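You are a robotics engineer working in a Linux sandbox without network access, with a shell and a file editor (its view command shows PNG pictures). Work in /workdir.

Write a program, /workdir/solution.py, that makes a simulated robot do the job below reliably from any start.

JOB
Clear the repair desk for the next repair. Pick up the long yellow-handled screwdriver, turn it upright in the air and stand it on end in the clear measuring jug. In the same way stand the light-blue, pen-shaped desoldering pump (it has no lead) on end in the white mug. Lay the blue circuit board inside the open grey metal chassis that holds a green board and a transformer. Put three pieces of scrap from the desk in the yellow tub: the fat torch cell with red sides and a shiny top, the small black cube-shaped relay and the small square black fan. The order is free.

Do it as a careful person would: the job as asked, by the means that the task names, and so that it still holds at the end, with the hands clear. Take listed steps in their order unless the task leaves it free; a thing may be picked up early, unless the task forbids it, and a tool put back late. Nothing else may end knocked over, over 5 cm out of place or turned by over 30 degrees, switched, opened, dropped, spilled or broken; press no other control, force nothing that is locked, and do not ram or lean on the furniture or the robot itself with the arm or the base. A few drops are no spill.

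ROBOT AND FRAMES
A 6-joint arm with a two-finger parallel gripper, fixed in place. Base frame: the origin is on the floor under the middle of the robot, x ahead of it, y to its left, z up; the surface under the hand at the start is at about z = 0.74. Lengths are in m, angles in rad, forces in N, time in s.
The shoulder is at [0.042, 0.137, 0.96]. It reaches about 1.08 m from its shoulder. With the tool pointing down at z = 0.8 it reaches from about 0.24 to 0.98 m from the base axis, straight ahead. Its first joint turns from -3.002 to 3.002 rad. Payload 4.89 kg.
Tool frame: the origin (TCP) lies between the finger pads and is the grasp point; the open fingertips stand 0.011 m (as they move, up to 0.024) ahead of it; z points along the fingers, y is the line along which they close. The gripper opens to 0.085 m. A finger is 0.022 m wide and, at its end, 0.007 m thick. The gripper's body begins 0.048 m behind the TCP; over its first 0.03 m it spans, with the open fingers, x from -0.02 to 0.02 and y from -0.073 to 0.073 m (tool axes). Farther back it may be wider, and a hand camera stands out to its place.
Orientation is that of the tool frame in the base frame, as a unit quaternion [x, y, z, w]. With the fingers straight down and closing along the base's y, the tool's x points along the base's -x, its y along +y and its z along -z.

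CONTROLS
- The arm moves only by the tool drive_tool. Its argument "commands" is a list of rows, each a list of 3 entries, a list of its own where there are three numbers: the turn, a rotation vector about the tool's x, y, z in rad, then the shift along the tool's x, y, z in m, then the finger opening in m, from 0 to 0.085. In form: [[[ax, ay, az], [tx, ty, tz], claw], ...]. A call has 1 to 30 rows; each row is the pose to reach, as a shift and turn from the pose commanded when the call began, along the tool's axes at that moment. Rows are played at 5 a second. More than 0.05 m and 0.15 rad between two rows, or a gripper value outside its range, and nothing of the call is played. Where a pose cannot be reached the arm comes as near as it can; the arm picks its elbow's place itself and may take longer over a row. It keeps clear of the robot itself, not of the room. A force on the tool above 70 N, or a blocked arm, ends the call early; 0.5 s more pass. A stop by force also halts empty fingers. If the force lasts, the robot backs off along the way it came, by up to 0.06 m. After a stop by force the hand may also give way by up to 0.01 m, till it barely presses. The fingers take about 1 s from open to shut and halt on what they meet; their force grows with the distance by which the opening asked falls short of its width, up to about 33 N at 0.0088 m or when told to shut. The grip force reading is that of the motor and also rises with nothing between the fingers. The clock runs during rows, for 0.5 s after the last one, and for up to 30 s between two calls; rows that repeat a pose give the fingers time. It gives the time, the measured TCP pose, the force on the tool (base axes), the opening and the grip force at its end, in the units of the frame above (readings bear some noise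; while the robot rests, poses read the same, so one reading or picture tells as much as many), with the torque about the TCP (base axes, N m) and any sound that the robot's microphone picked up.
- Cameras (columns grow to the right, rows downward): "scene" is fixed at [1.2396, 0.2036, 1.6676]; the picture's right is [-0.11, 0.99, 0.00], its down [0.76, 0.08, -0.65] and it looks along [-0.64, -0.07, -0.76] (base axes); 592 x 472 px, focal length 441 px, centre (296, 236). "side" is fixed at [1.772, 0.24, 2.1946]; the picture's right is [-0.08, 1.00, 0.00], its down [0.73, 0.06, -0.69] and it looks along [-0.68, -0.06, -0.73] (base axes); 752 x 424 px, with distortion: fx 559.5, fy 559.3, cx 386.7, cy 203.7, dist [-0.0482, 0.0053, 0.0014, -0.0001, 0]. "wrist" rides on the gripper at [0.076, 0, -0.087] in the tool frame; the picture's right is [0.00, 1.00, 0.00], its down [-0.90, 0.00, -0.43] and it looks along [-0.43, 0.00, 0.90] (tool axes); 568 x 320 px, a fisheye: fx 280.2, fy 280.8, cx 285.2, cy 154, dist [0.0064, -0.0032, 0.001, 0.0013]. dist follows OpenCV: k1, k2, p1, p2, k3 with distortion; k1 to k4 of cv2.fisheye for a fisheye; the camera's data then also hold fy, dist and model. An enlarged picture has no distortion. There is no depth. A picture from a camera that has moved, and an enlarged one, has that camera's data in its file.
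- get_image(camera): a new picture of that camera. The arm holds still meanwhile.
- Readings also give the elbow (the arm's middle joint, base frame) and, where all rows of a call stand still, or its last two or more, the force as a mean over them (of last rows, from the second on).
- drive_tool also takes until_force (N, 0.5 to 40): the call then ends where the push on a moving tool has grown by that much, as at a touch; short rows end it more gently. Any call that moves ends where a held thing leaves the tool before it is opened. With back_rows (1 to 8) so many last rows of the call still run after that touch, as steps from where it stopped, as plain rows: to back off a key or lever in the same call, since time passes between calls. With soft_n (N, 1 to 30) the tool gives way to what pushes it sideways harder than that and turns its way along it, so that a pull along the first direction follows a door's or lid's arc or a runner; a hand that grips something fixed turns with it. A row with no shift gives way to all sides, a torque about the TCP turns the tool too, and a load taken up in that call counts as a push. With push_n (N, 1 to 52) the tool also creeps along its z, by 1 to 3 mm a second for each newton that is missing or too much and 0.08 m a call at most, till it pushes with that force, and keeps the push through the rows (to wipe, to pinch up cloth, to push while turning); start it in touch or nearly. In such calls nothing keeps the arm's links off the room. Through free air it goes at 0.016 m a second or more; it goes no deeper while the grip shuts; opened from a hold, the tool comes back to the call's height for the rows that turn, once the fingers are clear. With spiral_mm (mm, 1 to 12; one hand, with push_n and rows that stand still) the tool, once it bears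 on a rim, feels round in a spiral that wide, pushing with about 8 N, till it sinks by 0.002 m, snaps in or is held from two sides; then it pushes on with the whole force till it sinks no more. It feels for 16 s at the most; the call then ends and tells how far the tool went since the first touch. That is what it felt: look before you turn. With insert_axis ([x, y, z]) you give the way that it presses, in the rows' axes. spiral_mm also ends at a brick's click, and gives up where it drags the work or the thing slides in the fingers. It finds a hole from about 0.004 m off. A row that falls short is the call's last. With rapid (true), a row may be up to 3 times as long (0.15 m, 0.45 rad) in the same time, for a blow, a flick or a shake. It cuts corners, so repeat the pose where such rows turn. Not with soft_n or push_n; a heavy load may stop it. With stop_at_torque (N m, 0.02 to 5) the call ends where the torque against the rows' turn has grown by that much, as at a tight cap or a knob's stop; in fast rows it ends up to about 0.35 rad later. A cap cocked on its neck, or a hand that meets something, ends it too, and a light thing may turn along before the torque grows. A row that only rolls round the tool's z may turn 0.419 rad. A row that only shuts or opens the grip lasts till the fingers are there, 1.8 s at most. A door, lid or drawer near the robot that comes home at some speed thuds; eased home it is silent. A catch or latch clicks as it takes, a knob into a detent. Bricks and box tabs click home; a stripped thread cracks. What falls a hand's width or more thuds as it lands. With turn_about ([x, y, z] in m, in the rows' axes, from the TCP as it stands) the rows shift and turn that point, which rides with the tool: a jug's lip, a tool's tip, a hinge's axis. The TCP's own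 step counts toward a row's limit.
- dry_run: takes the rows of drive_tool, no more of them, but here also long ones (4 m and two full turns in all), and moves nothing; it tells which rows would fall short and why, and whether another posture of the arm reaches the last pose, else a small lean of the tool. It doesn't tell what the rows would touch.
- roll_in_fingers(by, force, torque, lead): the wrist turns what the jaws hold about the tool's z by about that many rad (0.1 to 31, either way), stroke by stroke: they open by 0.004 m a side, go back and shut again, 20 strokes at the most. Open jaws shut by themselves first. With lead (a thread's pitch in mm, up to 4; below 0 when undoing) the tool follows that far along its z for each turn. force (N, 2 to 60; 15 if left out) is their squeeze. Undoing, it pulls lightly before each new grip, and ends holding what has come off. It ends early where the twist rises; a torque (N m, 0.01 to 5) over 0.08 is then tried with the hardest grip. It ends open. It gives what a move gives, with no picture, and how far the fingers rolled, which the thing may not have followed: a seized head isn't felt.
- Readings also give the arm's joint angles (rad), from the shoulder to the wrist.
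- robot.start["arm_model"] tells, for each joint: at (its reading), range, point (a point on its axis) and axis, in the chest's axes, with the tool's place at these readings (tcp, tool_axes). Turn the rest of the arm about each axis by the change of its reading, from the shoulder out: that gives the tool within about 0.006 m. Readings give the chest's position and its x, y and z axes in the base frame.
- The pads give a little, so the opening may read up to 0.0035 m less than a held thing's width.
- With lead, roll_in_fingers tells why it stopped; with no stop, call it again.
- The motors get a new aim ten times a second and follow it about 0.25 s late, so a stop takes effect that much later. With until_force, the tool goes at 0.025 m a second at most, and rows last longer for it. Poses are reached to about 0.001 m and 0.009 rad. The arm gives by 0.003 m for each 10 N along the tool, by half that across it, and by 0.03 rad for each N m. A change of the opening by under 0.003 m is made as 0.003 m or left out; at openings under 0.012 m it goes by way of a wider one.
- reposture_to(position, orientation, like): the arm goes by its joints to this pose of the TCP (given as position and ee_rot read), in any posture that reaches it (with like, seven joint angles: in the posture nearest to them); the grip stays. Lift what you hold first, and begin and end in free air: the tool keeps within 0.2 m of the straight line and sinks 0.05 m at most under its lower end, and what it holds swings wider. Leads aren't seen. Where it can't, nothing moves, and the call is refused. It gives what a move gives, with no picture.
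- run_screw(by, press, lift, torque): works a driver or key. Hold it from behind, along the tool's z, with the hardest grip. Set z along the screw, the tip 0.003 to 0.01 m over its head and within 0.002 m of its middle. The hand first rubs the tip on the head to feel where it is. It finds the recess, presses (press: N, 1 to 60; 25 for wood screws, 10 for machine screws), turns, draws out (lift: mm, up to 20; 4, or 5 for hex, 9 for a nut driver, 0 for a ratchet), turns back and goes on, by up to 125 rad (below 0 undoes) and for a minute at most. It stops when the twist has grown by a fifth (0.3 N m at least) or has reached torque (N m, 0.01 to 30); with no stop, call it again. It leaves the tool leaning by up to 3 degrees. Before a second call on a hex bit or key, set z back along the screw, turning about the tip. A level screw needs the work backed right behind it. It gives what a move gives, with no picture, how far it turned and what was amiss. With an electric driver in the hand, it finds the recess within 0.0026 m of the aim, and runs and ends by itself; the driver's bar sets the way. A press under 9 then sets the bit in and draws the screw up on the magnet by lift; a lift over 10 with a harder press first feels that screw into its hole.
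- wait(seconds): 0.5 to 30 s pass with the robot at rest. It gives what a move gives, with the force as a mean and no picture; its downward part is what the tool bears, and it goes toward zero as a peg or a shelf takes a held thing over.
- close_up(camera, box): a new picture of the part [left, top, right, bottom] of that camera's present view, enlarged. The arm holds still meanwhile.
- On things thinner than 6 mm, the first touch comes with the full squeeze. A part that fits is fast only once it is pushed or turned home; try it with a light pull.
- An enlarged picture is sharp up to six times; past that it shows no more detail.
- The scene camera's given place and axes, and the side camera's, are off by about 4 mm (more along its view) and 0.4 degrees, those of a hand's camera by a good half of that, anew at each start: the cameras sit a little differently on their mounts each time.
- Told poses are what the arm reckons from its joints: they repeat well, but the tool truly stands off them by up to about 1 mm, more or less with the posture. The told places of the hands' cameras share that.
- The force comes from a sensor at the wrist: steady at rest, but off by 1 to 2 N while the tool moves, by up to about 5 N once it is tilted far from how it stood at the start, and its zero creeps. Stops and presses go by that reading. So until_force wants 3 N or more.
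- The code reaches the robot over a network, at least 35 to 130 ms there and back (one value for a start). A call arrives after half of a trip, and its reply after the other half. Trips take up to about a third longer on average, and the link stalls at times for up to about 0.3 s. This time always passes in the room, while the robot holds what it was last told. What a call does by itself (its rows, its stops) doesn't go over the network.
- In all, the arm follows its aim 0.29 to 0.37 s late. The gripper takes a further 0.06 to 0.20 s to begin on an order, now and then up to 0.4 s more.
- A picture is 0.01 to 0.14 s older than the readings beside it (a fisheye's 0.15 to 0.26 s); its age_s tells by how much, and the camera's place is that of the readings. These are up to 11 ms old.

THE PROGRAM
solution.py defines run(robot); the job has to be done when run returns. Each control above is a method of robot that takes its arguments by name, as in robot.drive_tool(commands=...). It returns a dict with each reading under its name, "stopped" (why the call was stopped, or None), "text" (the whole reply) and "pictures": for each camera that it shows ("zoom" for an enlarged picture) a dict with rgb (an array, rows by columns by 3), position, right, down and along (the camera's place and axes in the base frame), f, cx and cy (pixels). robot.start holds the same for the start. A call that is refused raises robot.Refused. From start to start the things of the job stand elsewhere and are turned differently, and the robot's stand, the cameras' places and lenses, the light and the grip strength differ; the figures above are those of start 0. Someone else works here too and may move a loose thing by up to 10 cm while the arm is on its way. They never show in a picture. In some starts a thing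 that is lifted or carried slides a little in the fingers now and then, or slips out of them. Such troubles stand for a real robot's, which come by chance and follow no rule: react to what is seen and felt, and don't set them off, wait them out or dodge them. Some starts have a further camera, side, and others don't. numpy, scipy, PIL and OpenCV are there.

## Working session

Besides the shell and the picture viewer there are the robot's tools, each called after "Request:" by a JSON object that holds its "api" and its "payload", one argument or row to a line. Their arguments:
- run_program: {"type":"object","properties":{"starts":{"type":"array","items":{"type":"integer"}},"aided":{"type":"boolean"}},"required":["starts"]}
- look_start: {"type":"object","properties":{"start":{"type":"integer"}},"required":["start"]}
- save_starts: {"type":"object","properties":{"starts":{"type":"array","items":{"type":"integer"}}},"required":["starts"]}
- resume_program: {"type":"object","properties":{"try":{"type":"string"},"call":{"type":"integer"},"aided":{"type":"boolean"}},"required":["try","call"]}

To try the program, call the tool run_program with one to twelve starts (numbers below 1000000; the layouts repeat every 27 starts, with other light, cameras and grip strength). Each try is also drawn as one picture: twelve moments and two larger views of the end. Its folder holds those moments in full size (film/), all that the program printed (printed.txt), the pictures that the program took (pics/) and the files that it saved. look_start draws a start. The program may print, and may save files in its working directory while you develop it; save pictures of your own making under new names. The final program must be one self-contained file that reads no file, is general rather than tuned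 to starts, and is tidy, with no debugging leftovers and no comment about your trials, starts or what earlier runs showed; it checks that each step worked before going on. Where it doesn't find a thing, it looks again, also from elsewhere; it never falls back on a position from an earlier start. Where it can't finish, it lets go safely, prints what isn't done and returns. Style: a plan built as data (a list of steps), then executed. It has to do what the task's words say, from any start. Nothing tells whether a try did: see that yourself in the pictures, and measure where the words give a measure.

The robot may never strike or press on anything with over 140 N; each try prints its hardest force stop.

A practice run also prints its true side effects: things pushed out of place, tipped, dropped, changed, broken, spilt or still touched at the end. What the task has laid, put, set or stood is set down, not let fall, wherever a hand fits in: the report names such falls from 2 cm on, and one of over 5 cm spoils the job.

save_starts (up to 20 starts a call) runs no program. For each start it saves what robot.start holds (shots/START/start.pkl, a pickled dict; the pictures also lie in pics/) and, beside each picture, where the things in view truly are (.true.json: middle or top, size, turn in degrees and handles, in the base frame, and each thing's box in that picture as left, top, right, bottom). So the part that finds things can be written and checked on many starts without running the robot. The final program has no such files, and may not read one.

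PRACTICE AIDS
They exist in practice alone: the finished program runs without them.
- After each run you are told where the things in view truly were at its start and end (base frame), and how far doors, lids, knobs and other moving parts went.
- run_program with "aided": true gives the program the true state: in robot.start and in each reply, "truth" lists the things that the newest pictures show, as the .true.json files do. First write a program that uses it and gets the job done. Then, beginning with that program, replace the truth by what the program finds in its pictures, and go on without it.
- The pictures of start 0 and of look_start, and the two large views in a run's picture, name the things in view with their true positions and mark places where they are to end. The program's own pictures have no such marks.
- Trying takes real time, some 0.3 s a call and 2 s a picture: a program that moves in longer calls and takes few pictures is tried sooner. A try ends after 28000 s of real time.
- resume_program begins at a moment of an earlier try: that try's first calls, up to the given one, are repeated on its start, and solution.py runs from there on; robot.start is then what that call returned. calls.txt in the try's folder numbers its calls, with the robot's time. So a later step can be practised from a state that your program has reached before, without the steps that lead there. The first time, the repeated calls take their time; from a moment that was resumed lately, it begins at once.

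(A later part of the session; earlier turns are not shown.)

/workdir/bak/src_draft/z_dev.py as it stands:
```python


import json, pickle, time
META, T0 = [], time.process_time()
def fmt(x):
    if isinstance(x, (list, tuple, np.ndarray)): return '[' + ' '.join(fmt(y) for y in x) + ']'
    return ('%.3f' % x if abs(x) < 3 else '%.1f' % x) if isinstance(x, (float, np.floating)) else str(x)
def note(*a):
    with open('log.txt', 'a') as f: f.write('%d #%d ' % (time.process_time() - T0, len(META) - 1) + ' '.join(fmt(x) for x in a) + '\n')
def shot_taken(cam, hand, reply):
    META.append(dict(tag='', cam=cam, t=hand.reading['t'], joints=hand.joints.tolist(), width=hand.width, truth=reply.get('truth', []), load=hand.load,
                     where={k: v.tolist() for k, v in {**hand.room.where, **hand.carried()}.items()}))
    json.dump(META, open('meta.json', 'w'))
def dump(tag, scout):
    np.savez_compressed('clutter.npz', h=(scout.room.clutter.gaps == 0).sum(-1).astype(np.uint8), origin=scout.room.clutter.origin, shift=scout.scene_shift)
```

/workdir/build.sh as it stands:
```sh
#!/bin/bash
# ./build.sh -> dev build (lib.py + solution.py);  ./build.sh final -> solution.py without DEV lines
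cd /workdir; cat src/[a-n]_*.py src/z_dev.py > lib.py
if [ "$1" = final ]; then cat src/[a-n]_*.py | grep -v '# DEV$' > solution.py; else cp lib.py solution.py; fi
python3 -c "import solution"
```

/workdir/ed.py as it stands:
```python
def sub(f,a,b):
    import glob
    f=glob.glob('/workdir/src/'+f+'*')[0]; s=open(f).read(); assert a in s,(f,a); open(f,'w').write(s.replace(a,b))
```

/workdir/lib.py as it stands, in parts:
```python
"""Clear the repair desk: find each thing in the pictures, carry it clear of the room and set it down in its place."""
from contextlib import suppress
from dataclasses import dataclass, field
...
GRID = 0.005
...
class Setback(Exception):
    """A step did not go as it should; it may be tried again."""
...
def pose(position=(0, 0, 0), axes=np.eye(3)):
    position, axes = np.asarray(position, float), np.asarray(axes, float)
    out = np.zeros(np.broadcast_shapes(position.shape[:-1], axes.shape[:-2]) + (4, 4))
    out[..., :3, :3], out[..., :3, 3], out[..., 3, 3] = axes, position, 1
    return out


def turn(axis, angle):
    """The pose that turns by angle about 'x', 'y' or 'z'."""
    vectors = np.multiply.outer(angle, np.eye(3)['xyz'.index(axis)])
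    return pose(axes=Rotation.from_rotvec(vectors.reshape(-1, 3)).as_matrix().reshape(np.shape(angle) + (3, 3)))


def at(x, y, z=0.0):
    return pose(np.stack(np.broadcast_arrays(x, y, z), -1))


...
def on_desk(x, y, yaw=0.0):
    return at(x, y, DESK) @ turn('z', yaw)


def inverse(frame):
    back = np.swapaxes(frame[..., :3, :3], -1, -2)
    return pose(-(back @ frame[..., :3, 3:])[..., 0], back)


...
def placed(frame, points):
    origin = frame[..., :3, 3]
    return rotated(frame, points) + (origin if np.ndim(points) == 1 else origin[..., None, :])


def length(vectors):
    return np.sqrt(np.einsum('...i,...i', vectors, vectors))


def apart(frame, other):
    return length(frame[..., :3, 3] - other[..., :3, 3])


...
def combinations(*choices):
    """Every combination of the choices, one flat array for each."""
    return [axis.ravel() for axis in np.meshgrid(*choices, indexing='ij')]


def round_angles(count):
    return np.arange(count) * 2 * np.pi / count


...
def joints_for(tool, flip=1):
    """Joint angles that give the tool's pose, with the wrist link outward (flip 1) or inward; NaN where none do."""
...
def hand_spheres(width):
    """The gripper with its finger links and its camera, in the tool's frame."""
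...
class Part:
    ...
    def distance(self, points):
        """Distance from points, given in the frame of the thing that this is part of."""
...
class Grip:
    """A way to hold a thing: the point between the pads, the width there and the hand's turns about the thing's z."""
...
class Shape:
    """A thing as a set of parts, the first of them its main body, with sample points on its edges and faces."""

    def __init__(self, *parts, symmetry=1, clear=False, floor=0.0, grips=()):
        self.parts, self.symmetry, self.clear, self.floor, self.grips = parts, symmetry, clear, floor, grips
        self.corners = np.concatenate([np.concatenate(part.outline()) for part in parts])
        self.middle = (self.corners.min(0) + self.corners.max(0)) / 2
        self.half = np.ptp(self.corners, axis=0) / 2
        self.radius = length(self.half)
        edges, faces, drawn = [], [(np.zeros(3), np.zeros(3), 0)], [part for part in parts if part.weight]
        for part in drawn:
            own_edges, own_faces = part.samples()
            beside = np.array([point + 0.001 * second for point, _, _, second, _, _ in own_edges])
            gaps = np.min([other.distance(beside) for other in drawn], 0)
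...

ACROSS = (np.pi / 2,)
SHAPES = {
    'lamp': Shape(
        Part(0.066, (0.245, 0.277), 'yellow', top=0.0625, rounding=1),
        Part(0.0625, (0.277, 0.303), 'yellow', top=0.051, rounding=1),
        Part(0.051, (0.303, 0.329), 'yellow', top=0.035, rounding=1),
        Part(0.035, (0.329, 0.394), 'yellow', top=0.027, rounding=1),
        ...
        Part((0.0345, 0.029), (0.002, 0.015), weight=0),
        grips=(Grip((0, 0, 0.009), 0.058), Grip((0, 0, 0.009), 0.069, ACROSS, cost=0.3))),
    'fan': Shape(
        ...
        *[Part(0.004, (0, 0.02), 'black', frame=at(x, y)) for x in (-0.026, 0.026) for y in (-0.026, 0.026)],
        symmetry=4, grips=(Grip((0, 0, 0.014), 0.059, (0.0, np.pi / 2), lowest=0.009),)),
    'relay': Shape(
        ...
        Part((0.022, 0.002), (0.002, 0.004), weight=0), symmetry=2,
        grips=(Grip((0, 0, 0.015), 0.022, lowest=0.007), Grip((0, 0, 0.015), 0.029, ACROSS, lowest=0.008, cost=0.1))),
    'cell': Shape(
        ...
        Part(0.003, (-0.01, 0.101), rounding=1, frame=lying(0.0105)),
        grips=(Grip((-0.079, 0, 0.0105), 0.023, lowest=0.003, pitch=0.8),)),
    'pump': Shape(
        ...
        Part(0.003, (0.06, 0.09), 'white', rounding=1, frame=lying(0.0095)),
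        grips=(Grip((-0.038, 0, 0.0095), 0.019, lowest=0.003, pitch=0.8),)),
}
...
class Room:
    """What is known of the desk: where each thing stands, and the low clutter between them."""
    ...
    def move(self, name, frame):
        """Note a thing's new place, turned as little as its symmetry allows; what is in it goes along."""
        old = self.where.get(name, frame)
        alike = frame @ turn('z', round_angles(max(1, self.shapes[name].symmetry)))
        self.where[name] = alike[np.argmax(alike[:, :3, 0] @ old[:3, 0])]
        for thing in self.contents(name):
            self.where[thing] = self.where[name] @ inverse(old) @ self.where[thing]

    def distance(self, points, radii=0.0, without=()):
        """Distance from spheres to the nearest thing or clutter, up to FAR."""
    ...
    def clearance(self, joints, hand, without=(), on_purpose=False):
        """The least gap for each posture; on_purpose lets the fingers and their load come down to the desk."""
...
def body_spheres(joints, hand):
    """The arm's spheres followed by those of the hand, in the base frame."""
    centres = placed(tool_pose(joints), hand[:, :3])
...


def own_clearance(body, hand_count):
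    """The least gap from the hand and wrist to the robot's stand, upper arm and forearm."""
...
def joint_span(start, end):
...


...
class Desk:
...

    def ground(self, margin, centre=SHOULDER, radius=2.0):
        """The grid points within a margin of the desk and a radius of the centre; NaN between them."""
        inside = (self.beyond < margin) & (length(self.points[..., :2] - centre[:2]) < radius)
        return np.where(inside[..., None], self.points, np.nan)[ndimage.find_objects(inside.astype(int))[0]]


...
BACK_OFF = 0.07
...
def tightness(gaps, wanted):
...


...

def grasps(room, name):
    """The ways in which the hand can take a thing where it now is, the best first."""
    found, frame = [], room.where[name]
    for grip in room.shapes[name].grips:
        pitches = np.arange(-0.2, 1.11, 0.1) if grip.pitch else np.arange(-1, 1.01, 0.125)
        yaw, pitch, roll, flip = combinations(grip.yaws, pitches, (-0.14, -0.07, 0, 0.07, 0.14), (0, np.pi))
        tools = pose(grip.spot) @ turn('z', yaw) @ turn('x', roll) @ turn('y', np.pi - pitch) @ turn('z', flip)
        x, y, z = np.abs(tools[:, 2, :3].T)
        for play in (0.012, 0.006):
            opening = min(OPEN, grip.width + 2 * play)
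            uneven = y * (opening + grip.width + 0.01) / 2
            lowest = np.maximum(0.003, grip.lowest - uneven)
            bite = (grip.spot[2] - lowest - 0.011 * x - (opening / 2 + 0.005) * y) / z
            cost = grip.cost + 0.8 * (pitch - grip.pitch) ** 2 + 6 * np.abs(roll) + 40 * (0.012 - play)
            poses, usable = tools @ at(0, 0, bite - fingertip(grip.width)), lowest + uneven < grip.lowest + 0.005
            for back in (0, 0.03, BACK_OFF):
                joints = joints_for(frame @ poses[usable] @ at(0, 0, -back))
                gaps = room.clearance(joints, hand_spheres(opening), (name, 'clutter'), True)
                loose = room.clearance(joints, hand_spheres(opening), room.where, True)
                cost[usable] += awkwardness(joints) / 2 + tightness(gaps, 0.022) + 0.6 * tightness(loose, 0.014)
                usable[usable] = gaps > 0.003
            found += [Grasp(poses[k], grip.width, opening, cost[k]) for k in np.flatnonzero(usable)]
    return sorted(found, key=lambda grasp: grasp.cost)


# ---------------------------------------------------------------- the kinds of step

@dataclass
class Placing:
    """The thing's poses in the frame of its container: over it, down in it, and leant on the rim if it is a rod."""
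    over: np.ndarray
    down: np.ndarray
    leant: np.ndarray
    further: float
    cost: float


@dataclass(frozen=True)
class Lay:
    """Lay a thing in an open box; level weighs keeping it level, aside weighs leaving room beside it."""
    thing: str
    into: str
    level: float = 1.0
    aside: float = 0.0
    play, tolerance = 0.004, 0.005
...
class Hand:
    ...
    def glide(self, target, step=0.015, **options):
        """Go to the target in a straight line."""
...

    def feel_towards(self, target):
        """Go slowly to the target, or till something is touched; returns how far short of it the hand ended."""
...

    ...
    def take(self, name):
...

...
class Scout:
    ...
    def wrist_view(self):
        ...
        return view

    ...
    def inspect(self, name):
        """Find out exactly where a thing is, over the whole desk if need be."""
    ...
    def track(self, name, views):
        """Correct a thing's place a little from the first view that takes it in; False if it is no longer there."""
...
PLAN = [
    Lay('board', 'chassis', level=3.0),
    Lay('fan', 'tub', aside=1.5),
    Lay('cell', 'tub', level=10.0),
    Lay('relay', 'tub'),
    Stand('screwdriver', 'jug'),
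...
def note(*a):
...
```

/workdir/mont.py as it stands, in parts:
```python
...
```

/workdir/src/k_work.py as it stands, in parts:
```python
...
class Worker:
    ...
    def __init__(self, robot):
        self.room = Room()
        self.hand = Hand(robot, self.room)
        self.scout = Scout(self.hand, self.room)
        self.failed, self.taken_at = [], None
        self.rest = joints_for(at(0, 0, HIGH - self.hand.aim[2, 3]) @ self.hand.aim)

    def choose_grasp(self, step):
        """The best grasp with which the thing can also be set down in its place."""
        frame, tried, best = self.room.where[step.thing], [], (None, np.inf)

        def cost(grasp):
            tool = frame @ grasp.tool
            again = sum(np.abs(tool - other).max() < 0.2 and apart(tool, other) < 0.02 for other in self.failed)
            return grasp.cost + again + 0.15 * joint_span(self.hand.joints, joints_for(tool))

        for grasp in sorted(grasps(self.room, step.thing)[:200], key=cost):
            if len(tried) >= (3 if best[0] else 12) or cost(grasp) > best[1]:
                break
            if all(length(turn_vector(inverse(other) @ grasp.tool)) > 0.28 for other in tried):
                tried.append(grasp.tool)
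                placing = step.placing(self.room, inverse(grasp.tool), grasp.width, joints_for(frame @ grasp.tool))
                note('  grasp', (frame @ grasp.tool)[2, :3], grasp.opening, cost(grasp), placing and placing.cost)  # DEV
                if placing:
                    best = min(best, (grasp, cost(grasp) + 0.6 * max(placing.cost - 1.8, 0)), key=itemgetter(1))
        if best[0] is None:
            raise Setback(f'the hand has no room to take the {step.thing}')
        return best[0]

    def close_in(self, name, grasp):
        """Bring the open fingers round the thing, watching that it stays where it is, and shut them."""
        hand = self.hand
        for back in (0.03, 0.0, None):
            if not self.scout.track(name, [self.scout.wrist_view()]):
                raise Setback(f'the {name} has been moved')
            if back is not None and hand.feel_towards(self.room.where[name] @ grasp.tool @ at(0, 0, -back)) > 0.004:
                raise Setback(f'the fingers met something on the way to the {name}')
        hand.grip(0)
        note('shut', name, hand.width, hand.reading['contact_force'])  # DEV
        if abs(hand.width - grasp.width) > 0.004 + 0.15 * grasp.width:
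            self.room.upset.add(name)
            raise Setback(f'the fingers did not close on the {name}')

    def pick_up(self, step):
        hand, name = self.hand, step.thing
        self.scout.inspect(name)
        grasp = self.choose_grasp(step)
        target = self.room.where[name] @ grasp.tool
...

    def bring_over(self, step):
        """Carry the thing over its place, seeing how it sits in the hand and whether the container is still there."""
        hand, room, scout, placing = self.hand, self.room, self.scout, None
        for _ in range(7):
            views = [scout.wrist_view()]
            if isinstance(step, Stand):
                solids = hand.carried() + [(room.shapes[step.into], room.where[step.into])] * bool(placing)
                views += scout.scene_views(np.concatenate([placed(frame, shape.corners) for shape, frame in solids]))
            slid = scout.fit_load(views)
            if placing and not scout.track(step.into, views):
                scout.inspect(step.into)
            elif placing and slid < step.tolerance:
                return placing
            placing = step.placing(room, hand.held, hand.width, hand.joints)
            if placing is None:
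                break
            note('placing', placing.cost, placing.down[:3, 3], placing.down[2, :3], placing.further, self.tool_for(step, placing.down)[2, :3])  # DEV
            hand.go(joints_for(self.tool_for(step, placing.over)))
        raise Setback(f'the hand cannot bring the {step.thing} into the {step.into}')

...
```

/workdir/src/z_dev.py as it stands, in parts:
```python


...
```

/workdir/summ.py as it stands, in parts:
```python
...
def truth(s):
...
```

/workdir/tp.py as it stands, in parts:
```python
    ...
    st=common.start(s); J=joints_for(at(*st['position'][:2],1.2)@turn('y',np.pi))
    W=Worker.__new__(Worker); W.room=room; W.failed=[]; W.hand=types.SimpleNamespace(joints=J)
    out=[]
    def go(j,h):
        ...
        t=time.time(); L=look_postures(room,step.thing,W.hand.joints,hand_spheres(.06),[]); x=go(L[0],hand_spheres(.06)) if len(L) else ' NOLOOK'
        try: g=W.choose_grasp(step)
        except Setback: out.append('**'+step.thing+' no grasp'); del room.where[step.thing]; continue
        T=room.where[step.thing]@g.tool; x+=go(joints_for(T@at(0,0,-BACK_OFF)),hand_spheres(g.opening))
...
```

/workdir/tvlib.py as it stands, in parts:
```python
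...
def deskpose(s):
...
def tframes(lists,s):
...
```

View /workdir/v/a.png

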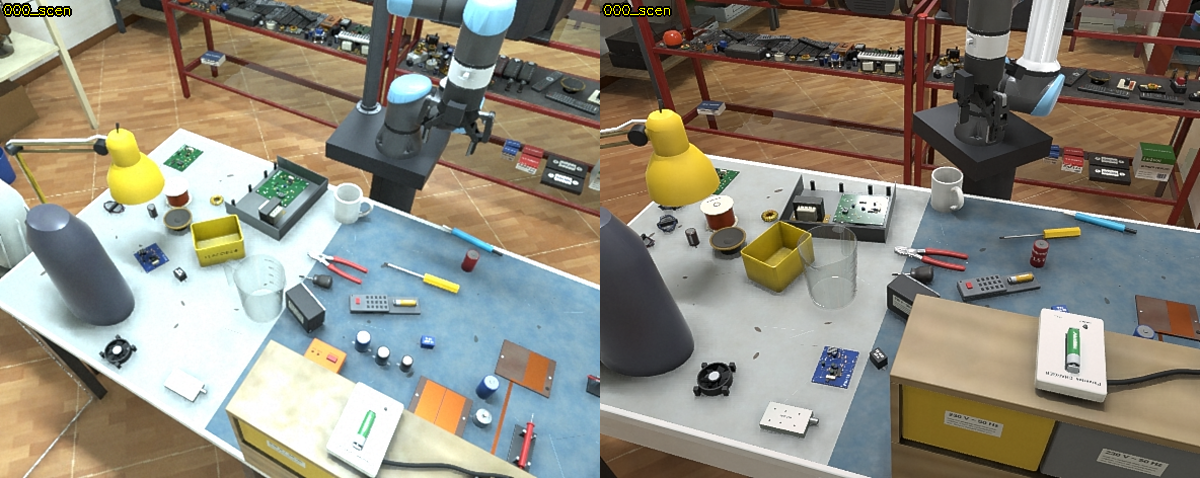

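```bash
cd /workdir && python3 - <<'E'
from ed import sub
sub('d_','''    """A thing as a set of parts, the first of them its main body, with sample points on its edges and faces."""

    def __init__(self, *parts, symmetry=1, clear=False, floor=0.0, grips=()):
        self.parts, self.symmetry, self.clear, self.floor, self.grips = parts, symmetry, clear, floor, grips
''','''    """A thing as a set of parts, the first of them its main body, with grips to carry it by and to slide it by."""

    def __init__(self, *parts, symmetry=1, clear=False, floor=0.0, grips=(), slides=()):
        self.parts, self.symmetry, self.clear, self.floor = parts, symmetry, clear, floor
        self.grips, self.slides = grips, slides
''')
sub('d_','''ACROSS = (np.pi / 2,)''','''def pressed(height):
    """The grip that only presses on a thing's top."""
    return (Grip((0, 0, height + 0.003), 0.0, round_angles(24)[:12], lowest=height - 0.003),)


ACROSS = (np.pi / 2,)''')
sub('d_',"0.069, ACROSS, cost=0.3))),","0.069, ACROSS, cost=0.3)), slides=pressed(0.015)),")
sub('d_',"(0.0, np.pi / 2), lowest=0.009),)),","(0.0, np.pi / 2), lowest=0.009),), slides=pressed(0.02)),")
sub('d_',"ACROSS, lowest=0.008, cost=0.1))),","ACROSS, lowest=0.008, cost=0.1)),\n        slides=(Grip((0, 0, 0.015), 0.03, round_angles(24)[:12], lowest=0.007),)),")
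sub('d_',"grips=(Grip((-0.079, 0, 0.0105), 0.023, lowest=0.003, pitch=0.8),)),","""grips=[Grip((x - 0.079, 0, 0.0105), 0.023, lowest=0.003, pitch=0.8, cost=20 * x) for x in (0, 0.02)],
        slides=(Grip((-0.025, 0, 0.0105), 0.023, lowest=0.003), Grip((0.03, 0, 0.0105), 0.006, lowest=0.002))),""")
sub('d_',"grips=(Grip((-0.038, 0, 0.0095), 0.019, lowest=0.003, pitch=0.8),)),","""grips=[Grip((x - 0.04, 0, 0.0095), 0.019, lowest=0.003, pitch=0.8, cost=20 * x) for x in (0, 0.02)],
        slides=[Grip((x, 0, 0.0095), 0.019, lowest=0.003) for x in (0.0, 0.045)]),""")
sub('i_p','''def grasps(room, name):
    """The ways in which the hand can take a thing where it now is, the best first."""
    found, frame = [], room.where[name]
    for grip in room.shapes[name].grips:
''','''def grasps(room, name, grips, frame):
    """The ways in which the hand can take a thing that lies at this frame, the best first."""
    found = []
    for grip in grips:
''')
sub('i_p','''    return sorted(found, key=lambda grasp: grasp.cost)
''','''    return sorted(found, key=lambda grasp: grasp.cost)


def best_slide(room, desk, name, limit):
    """A grasp and a shift that slide a thing to where taking it costs less than the limit; None if there are none."""
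    shape, frame, best = room.shapes[name], room.where[name], None
    holds = grasps(room, name, shape.slides, frame)[:30]
    tools = np.reshape([frame @ hold.tool for hold in holds], (-1, 4, 4))
    for way, far in zip(*combinations(round_angles(12), (0.045, 0.09) if holds else ())):
        shifts = pose(np.outer(np.linspace(0.25, 1, 4) * far, (np.cos(way), np.sin(way), 0)))
        swept = placed(shifts @ frame, shape.skin)
        if room.distance(swept, without=(name,)).min() < 0.008 or not desk.bears(swept[-1]):
            continue
        ends = [shifts[1] @ tools, shifts[-1] @ tools, shifts[-1] @ tools @ at(0, 0, -BACK_OFF)]
        gaps = np.min([room.clearance(joints_for(end), hand_spheres(0.04), (name, 'clutter'), True) for end in ends], 0)
        effort = [hold.cost for hold in holds] + 3 * tightness(gaps, 0.022)
        for grasp in grasps(room, name, shape.grips, shifts[-1] @ frame)[:1] if gaps[effort.argmin()] > 0.004 else ():
            cost = grasp.cost + 0.6 * effort.min() + 3 * far
            if cost < limit:
                best, limit = (holds[effort.argmin()], shifts[-1]), cost
    return best
''')
sub('h_','''    def ground(self''','''    def bears(self, points):
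        """Whether all these points lie over the desk."""
        cells = ((points - self.points[0, 0]) / GRID).T[:2]
        return ndimage.map_coordinates(self.beyond, cells, order=0, cval=1.0).max() < 0

    def ground(self''')
s=open('src/k_work.py').read()
a=s.index("    def choose_grasp"); b=s.index("    def bring_over")
s=s[:a]+'''    def choose_grasp(self, step):
        """The best grasp with which the thing can also be set down in its place (None if there is none), and its cost."""
        room, tried, best = self.room, [], (None, np.inf)
        frame = room.where[step.thing]

        def cost(grasp):
            tool = frame @ grasp.tool
            again = sum(np.abs(tool - other).max() < 0.2 and apart(tool, other) < 0.02 for other in self.tried)
            return grasp.cost + 0.6 * again + 0.15 * joint_span(self.hand.joints, joints_for(tool))

        choices = [(cost(grasp), grasp) for grasp in grasps(room, step.thing, room.shapes[step.thing].grips, frame)]
        for effort, grasp in sorted(choices, key=itemgetter(0)):
            held = inverse(grasp.tool)
            kind = np.r_[held[:3, 2], 5 * held[:3, 3], 40 * grasp.width]
            if effort + 0.2 * len(tried) > best[1]:
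                break
            if all(length(kind - other) > 0.22 for other in tried):
                tried.append(kind)
                placing = step.placing(room, held, grasp.width, joints_for(frame @ grasp.tool))
                note('  grasp', held[:3, 2], grasp.opening, effort, placing and placing.cost)  # DEV
                if placing:
                    best = min(best, (grasp, effort + max(placing.cost - 1.7, 0)), key=itemgetter(1))
        return best

    @contextmanager
    def holding(self, name, grasp):
        """Bring the fingers round a thing, watching that it stays where it is, and shut them; back off afterwards."""
        hand, target = self.hand, self.room.where[name] @ grasp.tool
        self.tried.append(target)
        hand.grip(grasp.opening)
        hand.go(joints_for(target @ at(0, 0, -BACK_OFF)))
        try:
            for back in (0.03, 0.0, None):
                if not self.scout.track(name, [self.scout.wrist_view()]):
                    raise Setback(f'the {name} has been moved')
                if back is not None and hand.feel_towards(self.room.where[name] @ grasp.tool @ at(0, 0, -back)) > 0.007:
                    raise Setback(f'the fingers met something on the way to the {name}')
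            if grasp.width:
                hand.grip(0)
                note('shut', name, hand.width, hand.reading['contact_force'])  # DEV
                if abs(hand.width - grasp.width) > 0.005 + 0.14 * grasp.width:
                    self.room.upset.add(name)
                    raise Setback(f'the fingers did not close on the {name}')
            yield
        finally:
            if not hand.load:
                hand.grip(grasp.opening)
            hand.glide(hand.aim @ at(0, 0, -BACK_OFF - (inverse(self.room.where.get(name, target @ inverse(grasp.tool)) @ grasp.tool) @ hand.aim)[2, 3]), 0.01)

    def slide(self, name, grasp, shift):
        note('SLIDE', name, grasp.cost, shift[:2, 3])  # DEV
        with self.holding(name, grasp):
            self.hand.glide(at(0, 0, 0.001 if grasp.width else -0.001) @ self.hand.aim)
            self.hand.glide(shift @ self.hand.aim, 0.005, until_force=12.0)
            note('slid', self.hand.reading['contact_force'])  # DEV
            self.room.move(name, shift @ self.room.where[name])

    def pick_up(self, step):
        name = step.thing
        self.scout.inspect(name)
        grasp, cost = self.choose_grasp(step)
        way = best_slide(self.room, self.scout.desk, name, cost - 0.7) if cost > 2 else None
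        if way:
            self.slide(name, *way)
            self.scout.inspect(name)
            grasp, _ = self.choose_grasp(step)
        if grasp is None:
            raise Setback(f'the hand has no room to take the {name}')
        with self.holding(name, grasp):
            self.taken_at = self.hand.aim
            self.hand.take(name)

'''+s[b:]
s=s.replace("self.failed, self.taken_at","self.tried, self.taken_at")
s=s.replace("""            hand.glide(hand.aim @ at(0, 0, -BACK_OFF - (inverse(self.room.where.get(name, target @ inverse(grasp.tool)) @ grasp.tool) @ hand.aim)[2, 3]), 0.01)""",
"""            hand.glide(hand.aim @ at(0, 0, (target - hand.aim)[2, 3] / target[2, 2] - BACK_OFF), 0.01)""")
open('src/k_work.py','w').write(s)
sub('a_','from contextlib import suppress','from contextlib import contextmanager, suppress')
s=open('tp.py').read()
s=s.replace("""        try: g=W.choose_grasp(step)
        except Setback: out""","""        g,c=W.choose_grasp(step)
        way=best_slide(room,types.SimpleNamespace(bears=lambda p:(np.abs(placed(inverse(deskpose(s)),p)[:,0]-.59)<.41).all()),step.thing,c-.7) if c>2 else None
        if way: room.move(step.thing,way[1]@room.where[step.thing]); x+=' SLIDE(%.1f %.1f)'%(c,way[0].cost); g,c=W.choose_grasp(step)
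        if g is None: out""").replace('W.failed','W.tried')
open('tp.py','w').write(s)
E
./build.sh; export OMP_NUM_THREADS=1; python3 tp.py 6,15,19,10,10,1,7 > o1.txt 2>&1 & time python3 tp.py 11,14,25,25,26,21 > o2.txt 2>&1; wait; cat o1.txt o2.txt | sort -n
```

```text
1 bo 0.3 t36 0.9 f-2 SLIDE(2.0 0.5); fa 0.1 t0 1.3 f23; ce 0.0 t0 1.5 f10; re 0.5 t29 1.7 f22; sc 0.0 t46 0.1; pu 0.0 t40 0.2
6 bo 0.9 t43 0.8 f2; fa 0.5 t36 1.3 f18 SLIDE(inf 2.3); ce 0.0 t0 1.1 f3; re 0.6 t8 1.4 f18; sc 0.0 t40 0.2; pu 0.0 t46 0.2
7 bo 1.1 t43 GAP5 1.1 f7; fa 0.1 t21 1.3 f17; ce 0.0 t0 1.0 f4; re 0.4 t21 1.4 f15; sc 0.1 t52 0.2; pu 0.0 t40 0.2
10 bo 0.9 t50 0.8 f1; fa 0.4 t4 1.4 f24; ce 0.0 t7 1.6 f8; re 0.6 t29 GAP9 1.7 f21; sc 0.0 t46 0.1; pu 0.3 t17 0.2
10 bo 0.9 t50 0.8 f3; fa 0.4 t14 1.1 f19; ce 0.0 t7 1.1 f3; re 0.6 t29 GAP9 1.7 f17; sc 0.0 t46 0.1; pu 0.3 t17 0.2
11 bo 0.2 t29 1.0 f-6; fa 0.0 t7 1.3 f20; ce 0.0 t0 1.0 f3; re 0.0 t0 1.5 f16; sc 2.2 t24 0.2; pu 0.0 t46 0.1
14 bo 0.5 t29 0.8 f-1; fa 0.1 t14 1.4 f19; ce 0.0 t0 0.9 f3; re 0.4 t29 1.6 f18; sc 0.2 t17 0.1 SLIDE(inf 0.0); pu 0.3 t11 0.4
15 bo 0.0 t0 0.8 f-5; fa 0.1 t14 1.5 f18 SLIDE(inf 0.4); ce 0.0 t0 1.0 f2; re 0.0 t0 1.4 f16; sc 0.0 t34 0.2; pu 0.0 t46 0.2
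19 bo 0.1 t0 0.9 f-2; fa 1.6 t30 GAP9 1.3 f18; ce 0.0 t7 1.0 f-1; re 0.0 t0 1.5 f18; sc 0.0 t46 0.1; pu 0.0 t46 0.1
21 bo 0.8 t43 0.8 f3; fa 1.7 t14 1.7 f19; ce 0.0 t0 1.6 f10; re 0.0 t0 2.0 f24; sc 0.0 t46 0.2
25 bo 0.0 t0 0.6 f-6; fa 0.0 t0 5.7 f34 SLIDE(3.8 0.0) 16s; ce 0.2 t29 3.2 f33; re 1.2 t29 GAP10 3.4 f37 SLIDE(5.0 0.0) 17s; sc 0.0 t46 0.1; pu 0.0 t46 0.1
25 bo 0.0 t0 1.5 f15; fa 0.9 t29 5.3 f33 SLIDE(3.1 0.0) 15s; ce 0.1 t14 1.9 f15; re 0.5 t43 5.1 f42 SLIDE(4.6 0.0) 16s; sc 0.0 t46 0.1; pu 0.0 t40 0.1
26 bo 0.6 t36 1.3 f1; fa 0.1 t14 1.2 f18; ce 0.0 t0 0.8 f3; re 0.8 t21 GAP5 1.5 f18; sc 0.8 t11 0.3; pu 1.0 t6 0.2
real	2m37.627s
user	4m37.949s
sys	0m8.393s
```

```bash
cd /workdir && cat > t4.py <<'E'
from tvlib import *
def mk(s):
    room=Room(); room.where=tframes([list(common.truth(k).values()) for k in range(s%27,40,27)],s); return room
def why(room,T,H,n):
    j=joints_for(T); b=body_spheres(j,H); w=''
    for m,fr in room.where.items():
        R=Room(); R.where={m:fr}; d=R.distance(b[:,:3],b[:,3])
        if d.min()<.02 and m!=n: w+=' %s:%d=%.0f'%(m[:5],d.argmin(),d.min()*1e3)
    return w+' own%.0f'%(own_clearance(b[None],len(H))[0]*1e3)+' '+str(j.round(2))
if __name__=='__main__':
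  room=mk(6); g=grasps(room,'fan',SHAPES['fan'].slides,room.where['fan'])[0]
  for b in (0,.07): print(why(room,room.where['fan']@g.tool@at(0,0,-b),hand_spheres(g.opening),'fan'))
  room=mk(11); g=grasps(room,'screwdriver',SHAPES['screwdriver'].grips,room.where['screwdriver'])[0]
  for b in (0,.07): print(why(room,room.where['screwdriver']@g.tool@at(0,0,-b),hand_spheres(g.opening),'screwdriver'))
  room=mk(25); n='fan'; seen=set()
  for g in grasps(room,n,SHAPES[n].grips,on_desk(.6,0,0)@at(0,0,.2)):
    k=round(g.tool[2,0],2)
    if abs(g.tool[2,1])>.01 or k in seen or abs(k)<.3: continue
    seen.add(k); h=inverse(g.tool); p=PLAN[1].placing(room,h,g.width,joints_for(at(.7,.3,.9)@turn('y',np.pi)))
    if p: print(k,'%.1f'%p.cost,'fall%.0f tilt%.2f'%(1e3*(placed(p.down,SHAPES[n].middle)[2]-.014),np.arccos(p.down[2,2])),why(room,room.where['tub']@p.down@g.tool,hand_spheres(.068),n),why(room,room.where['tub']@p.over@g.tool,hand_spheres(.068),n)[:30])
E
python3 t4.py; python3 mont.py 1 600 shots/25/pics/000_scene.png
```

```text
 jug:30=14 own69 [-0.37  1.49  0.25  2.32  1.83  0.37]
 own69 [-0.35  1.24  0.64  2.45  1.84  0.39]
 own13 [ 0.49  0.06  2.74  2.74  1.77 -1.6 ]
 own52 [ 0.55 -0.23  2.63  2.33  1.77 -1.55]
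-0.37 5.1 fall32 tilt0.16  tub:82=-1 own65 [0.28 1.02 1.08 2.37 2.01 1.17]  lamp:127=2 own65 [0.28 0.9  1
-0.48 4.0 fall37 tilt0.11  tub:83=1 lamp:24=10 own67 [0.27 1.02 0.99 2.18 1.97 1.35]  lamp:127=6 own67 [0.27 0.92 0
0.59 5.8 fall30 tilt0.13  tub:91=-2 own63 [ 0.3   1.    1.19  2.6   2.04 -2.56]  lamp:68=6 own63 [ 0.3   0.87 
-0.59 3.3 fall50 tilt0.17  tub:59=6 lamp:24=9 own57 [0.31 1.06 0.93 2.15 2.15 1.58]  lamp:127=17 own57 [0.31 0.96 
0.68 5.0 fall55 tilt0.24  tub:82=3 jug:29=10 own50 [ 0.33  1.08  1.23  3.03  2.28 -2.64]  lamp:67=5 own50 [ 0.33  0.92 
-0.68 3.1 fall47 tilt0.32  tub:59=6 lamp:24=10 own63 [0.29 1.03 0.97 2.18 2.05 1.56]  lamp:127=11 own63 [0.29 0.93 
0.77 3.8 fall52 tilt0.20  tub:135=2 lamp:86=15 own52 [ 0.35  1.02  1.07  2.34  2.24 -2.1 ]  lamp:85=16 own52 [ 0.35  0.91
-0.77 3.4 fall52 tilt0.28  tub:58=5 lamp:24=17 own55 [0.33 1.05 0.94 2.16 2.19 1.52]  own55 [0.33 0.96 0.87 1.99 2.
-0.84 2.6 fall56 tilt0.33  tub:111=5 own57 [0.33 0.98 1.16 2.49 2.15 0.98]  lamp:123=16 own57 [0.33 0.86 
0.84 3.2 fall60 tilt0.30  tub:87=5 lamp:86=10 own56 [ 0.34  0.98  1.17  2.55  2.17 -2.27]  lamp:76=12 own56 [ 0.34  0.85
```

View /workdir/v/a.png

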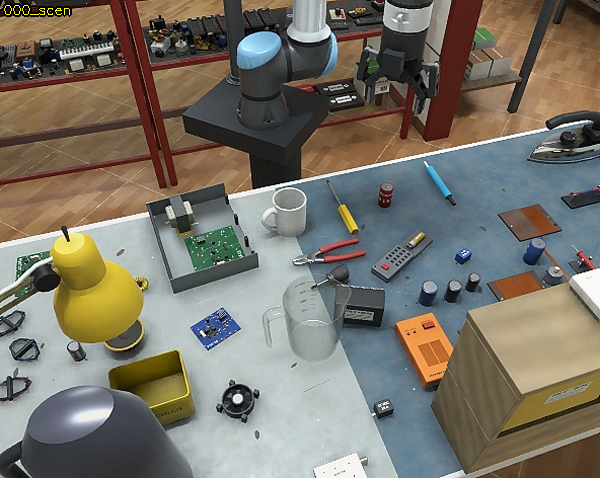

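```bash
cd /workdir && ls && wc -l src/* && cat build.sh
```

```text
bak
build.sh
cal1.pkl
cal1.py
cal2.py
cal3.pkl
cal3.py
cal4.py
common.py
cs.py
deskframe.py
ed.py
feas.py
fitdims.py
hull.py
lib.py
mkprobe.py
mont.py
o1.txt
o2.txt
pics
runs
shots
solution.py
src
start0
summ.py
t1.py
t2.py
t3.py
t4.py
tmp.py
tp.py
tv.py
tvlib.py
v
  108 src/a_head.py
   95 src/b_arm.py
   79 src/c_solid.py
  141 src/d_shapes.py
  135 src/e_plan.py
  108 src/g_vision.py
  147 src/h_find.py
  237 src/i_poses.py
  107 src/i_zhand.py
  172 src/j_look.py
  223 src/k_work.py
   61 src/old_hand.txt
   26 src/probe_lib.py
    1 src/x_frames.py
   19 src/x_grip.py
   50 src/x_probe.py
   36 src/x_survey.py
   29 src/x_touch.py
   19 src/z_dev.py
 1793 total
#!/bin/bash
# ./build.sh -> dev build (lib.py + solution.py);  ./build.sh final -> solution.py without DEV lines
cd /workdir; cat src/[a-n]_*.py src/z_dev.py > lib.py
if [ "$1" = final ]; then cat src/[a-n]_*.py | grep -v '# DEV$' > solution.py; else cp lib.py solution.py; fi
python3 -c "import solution"
```

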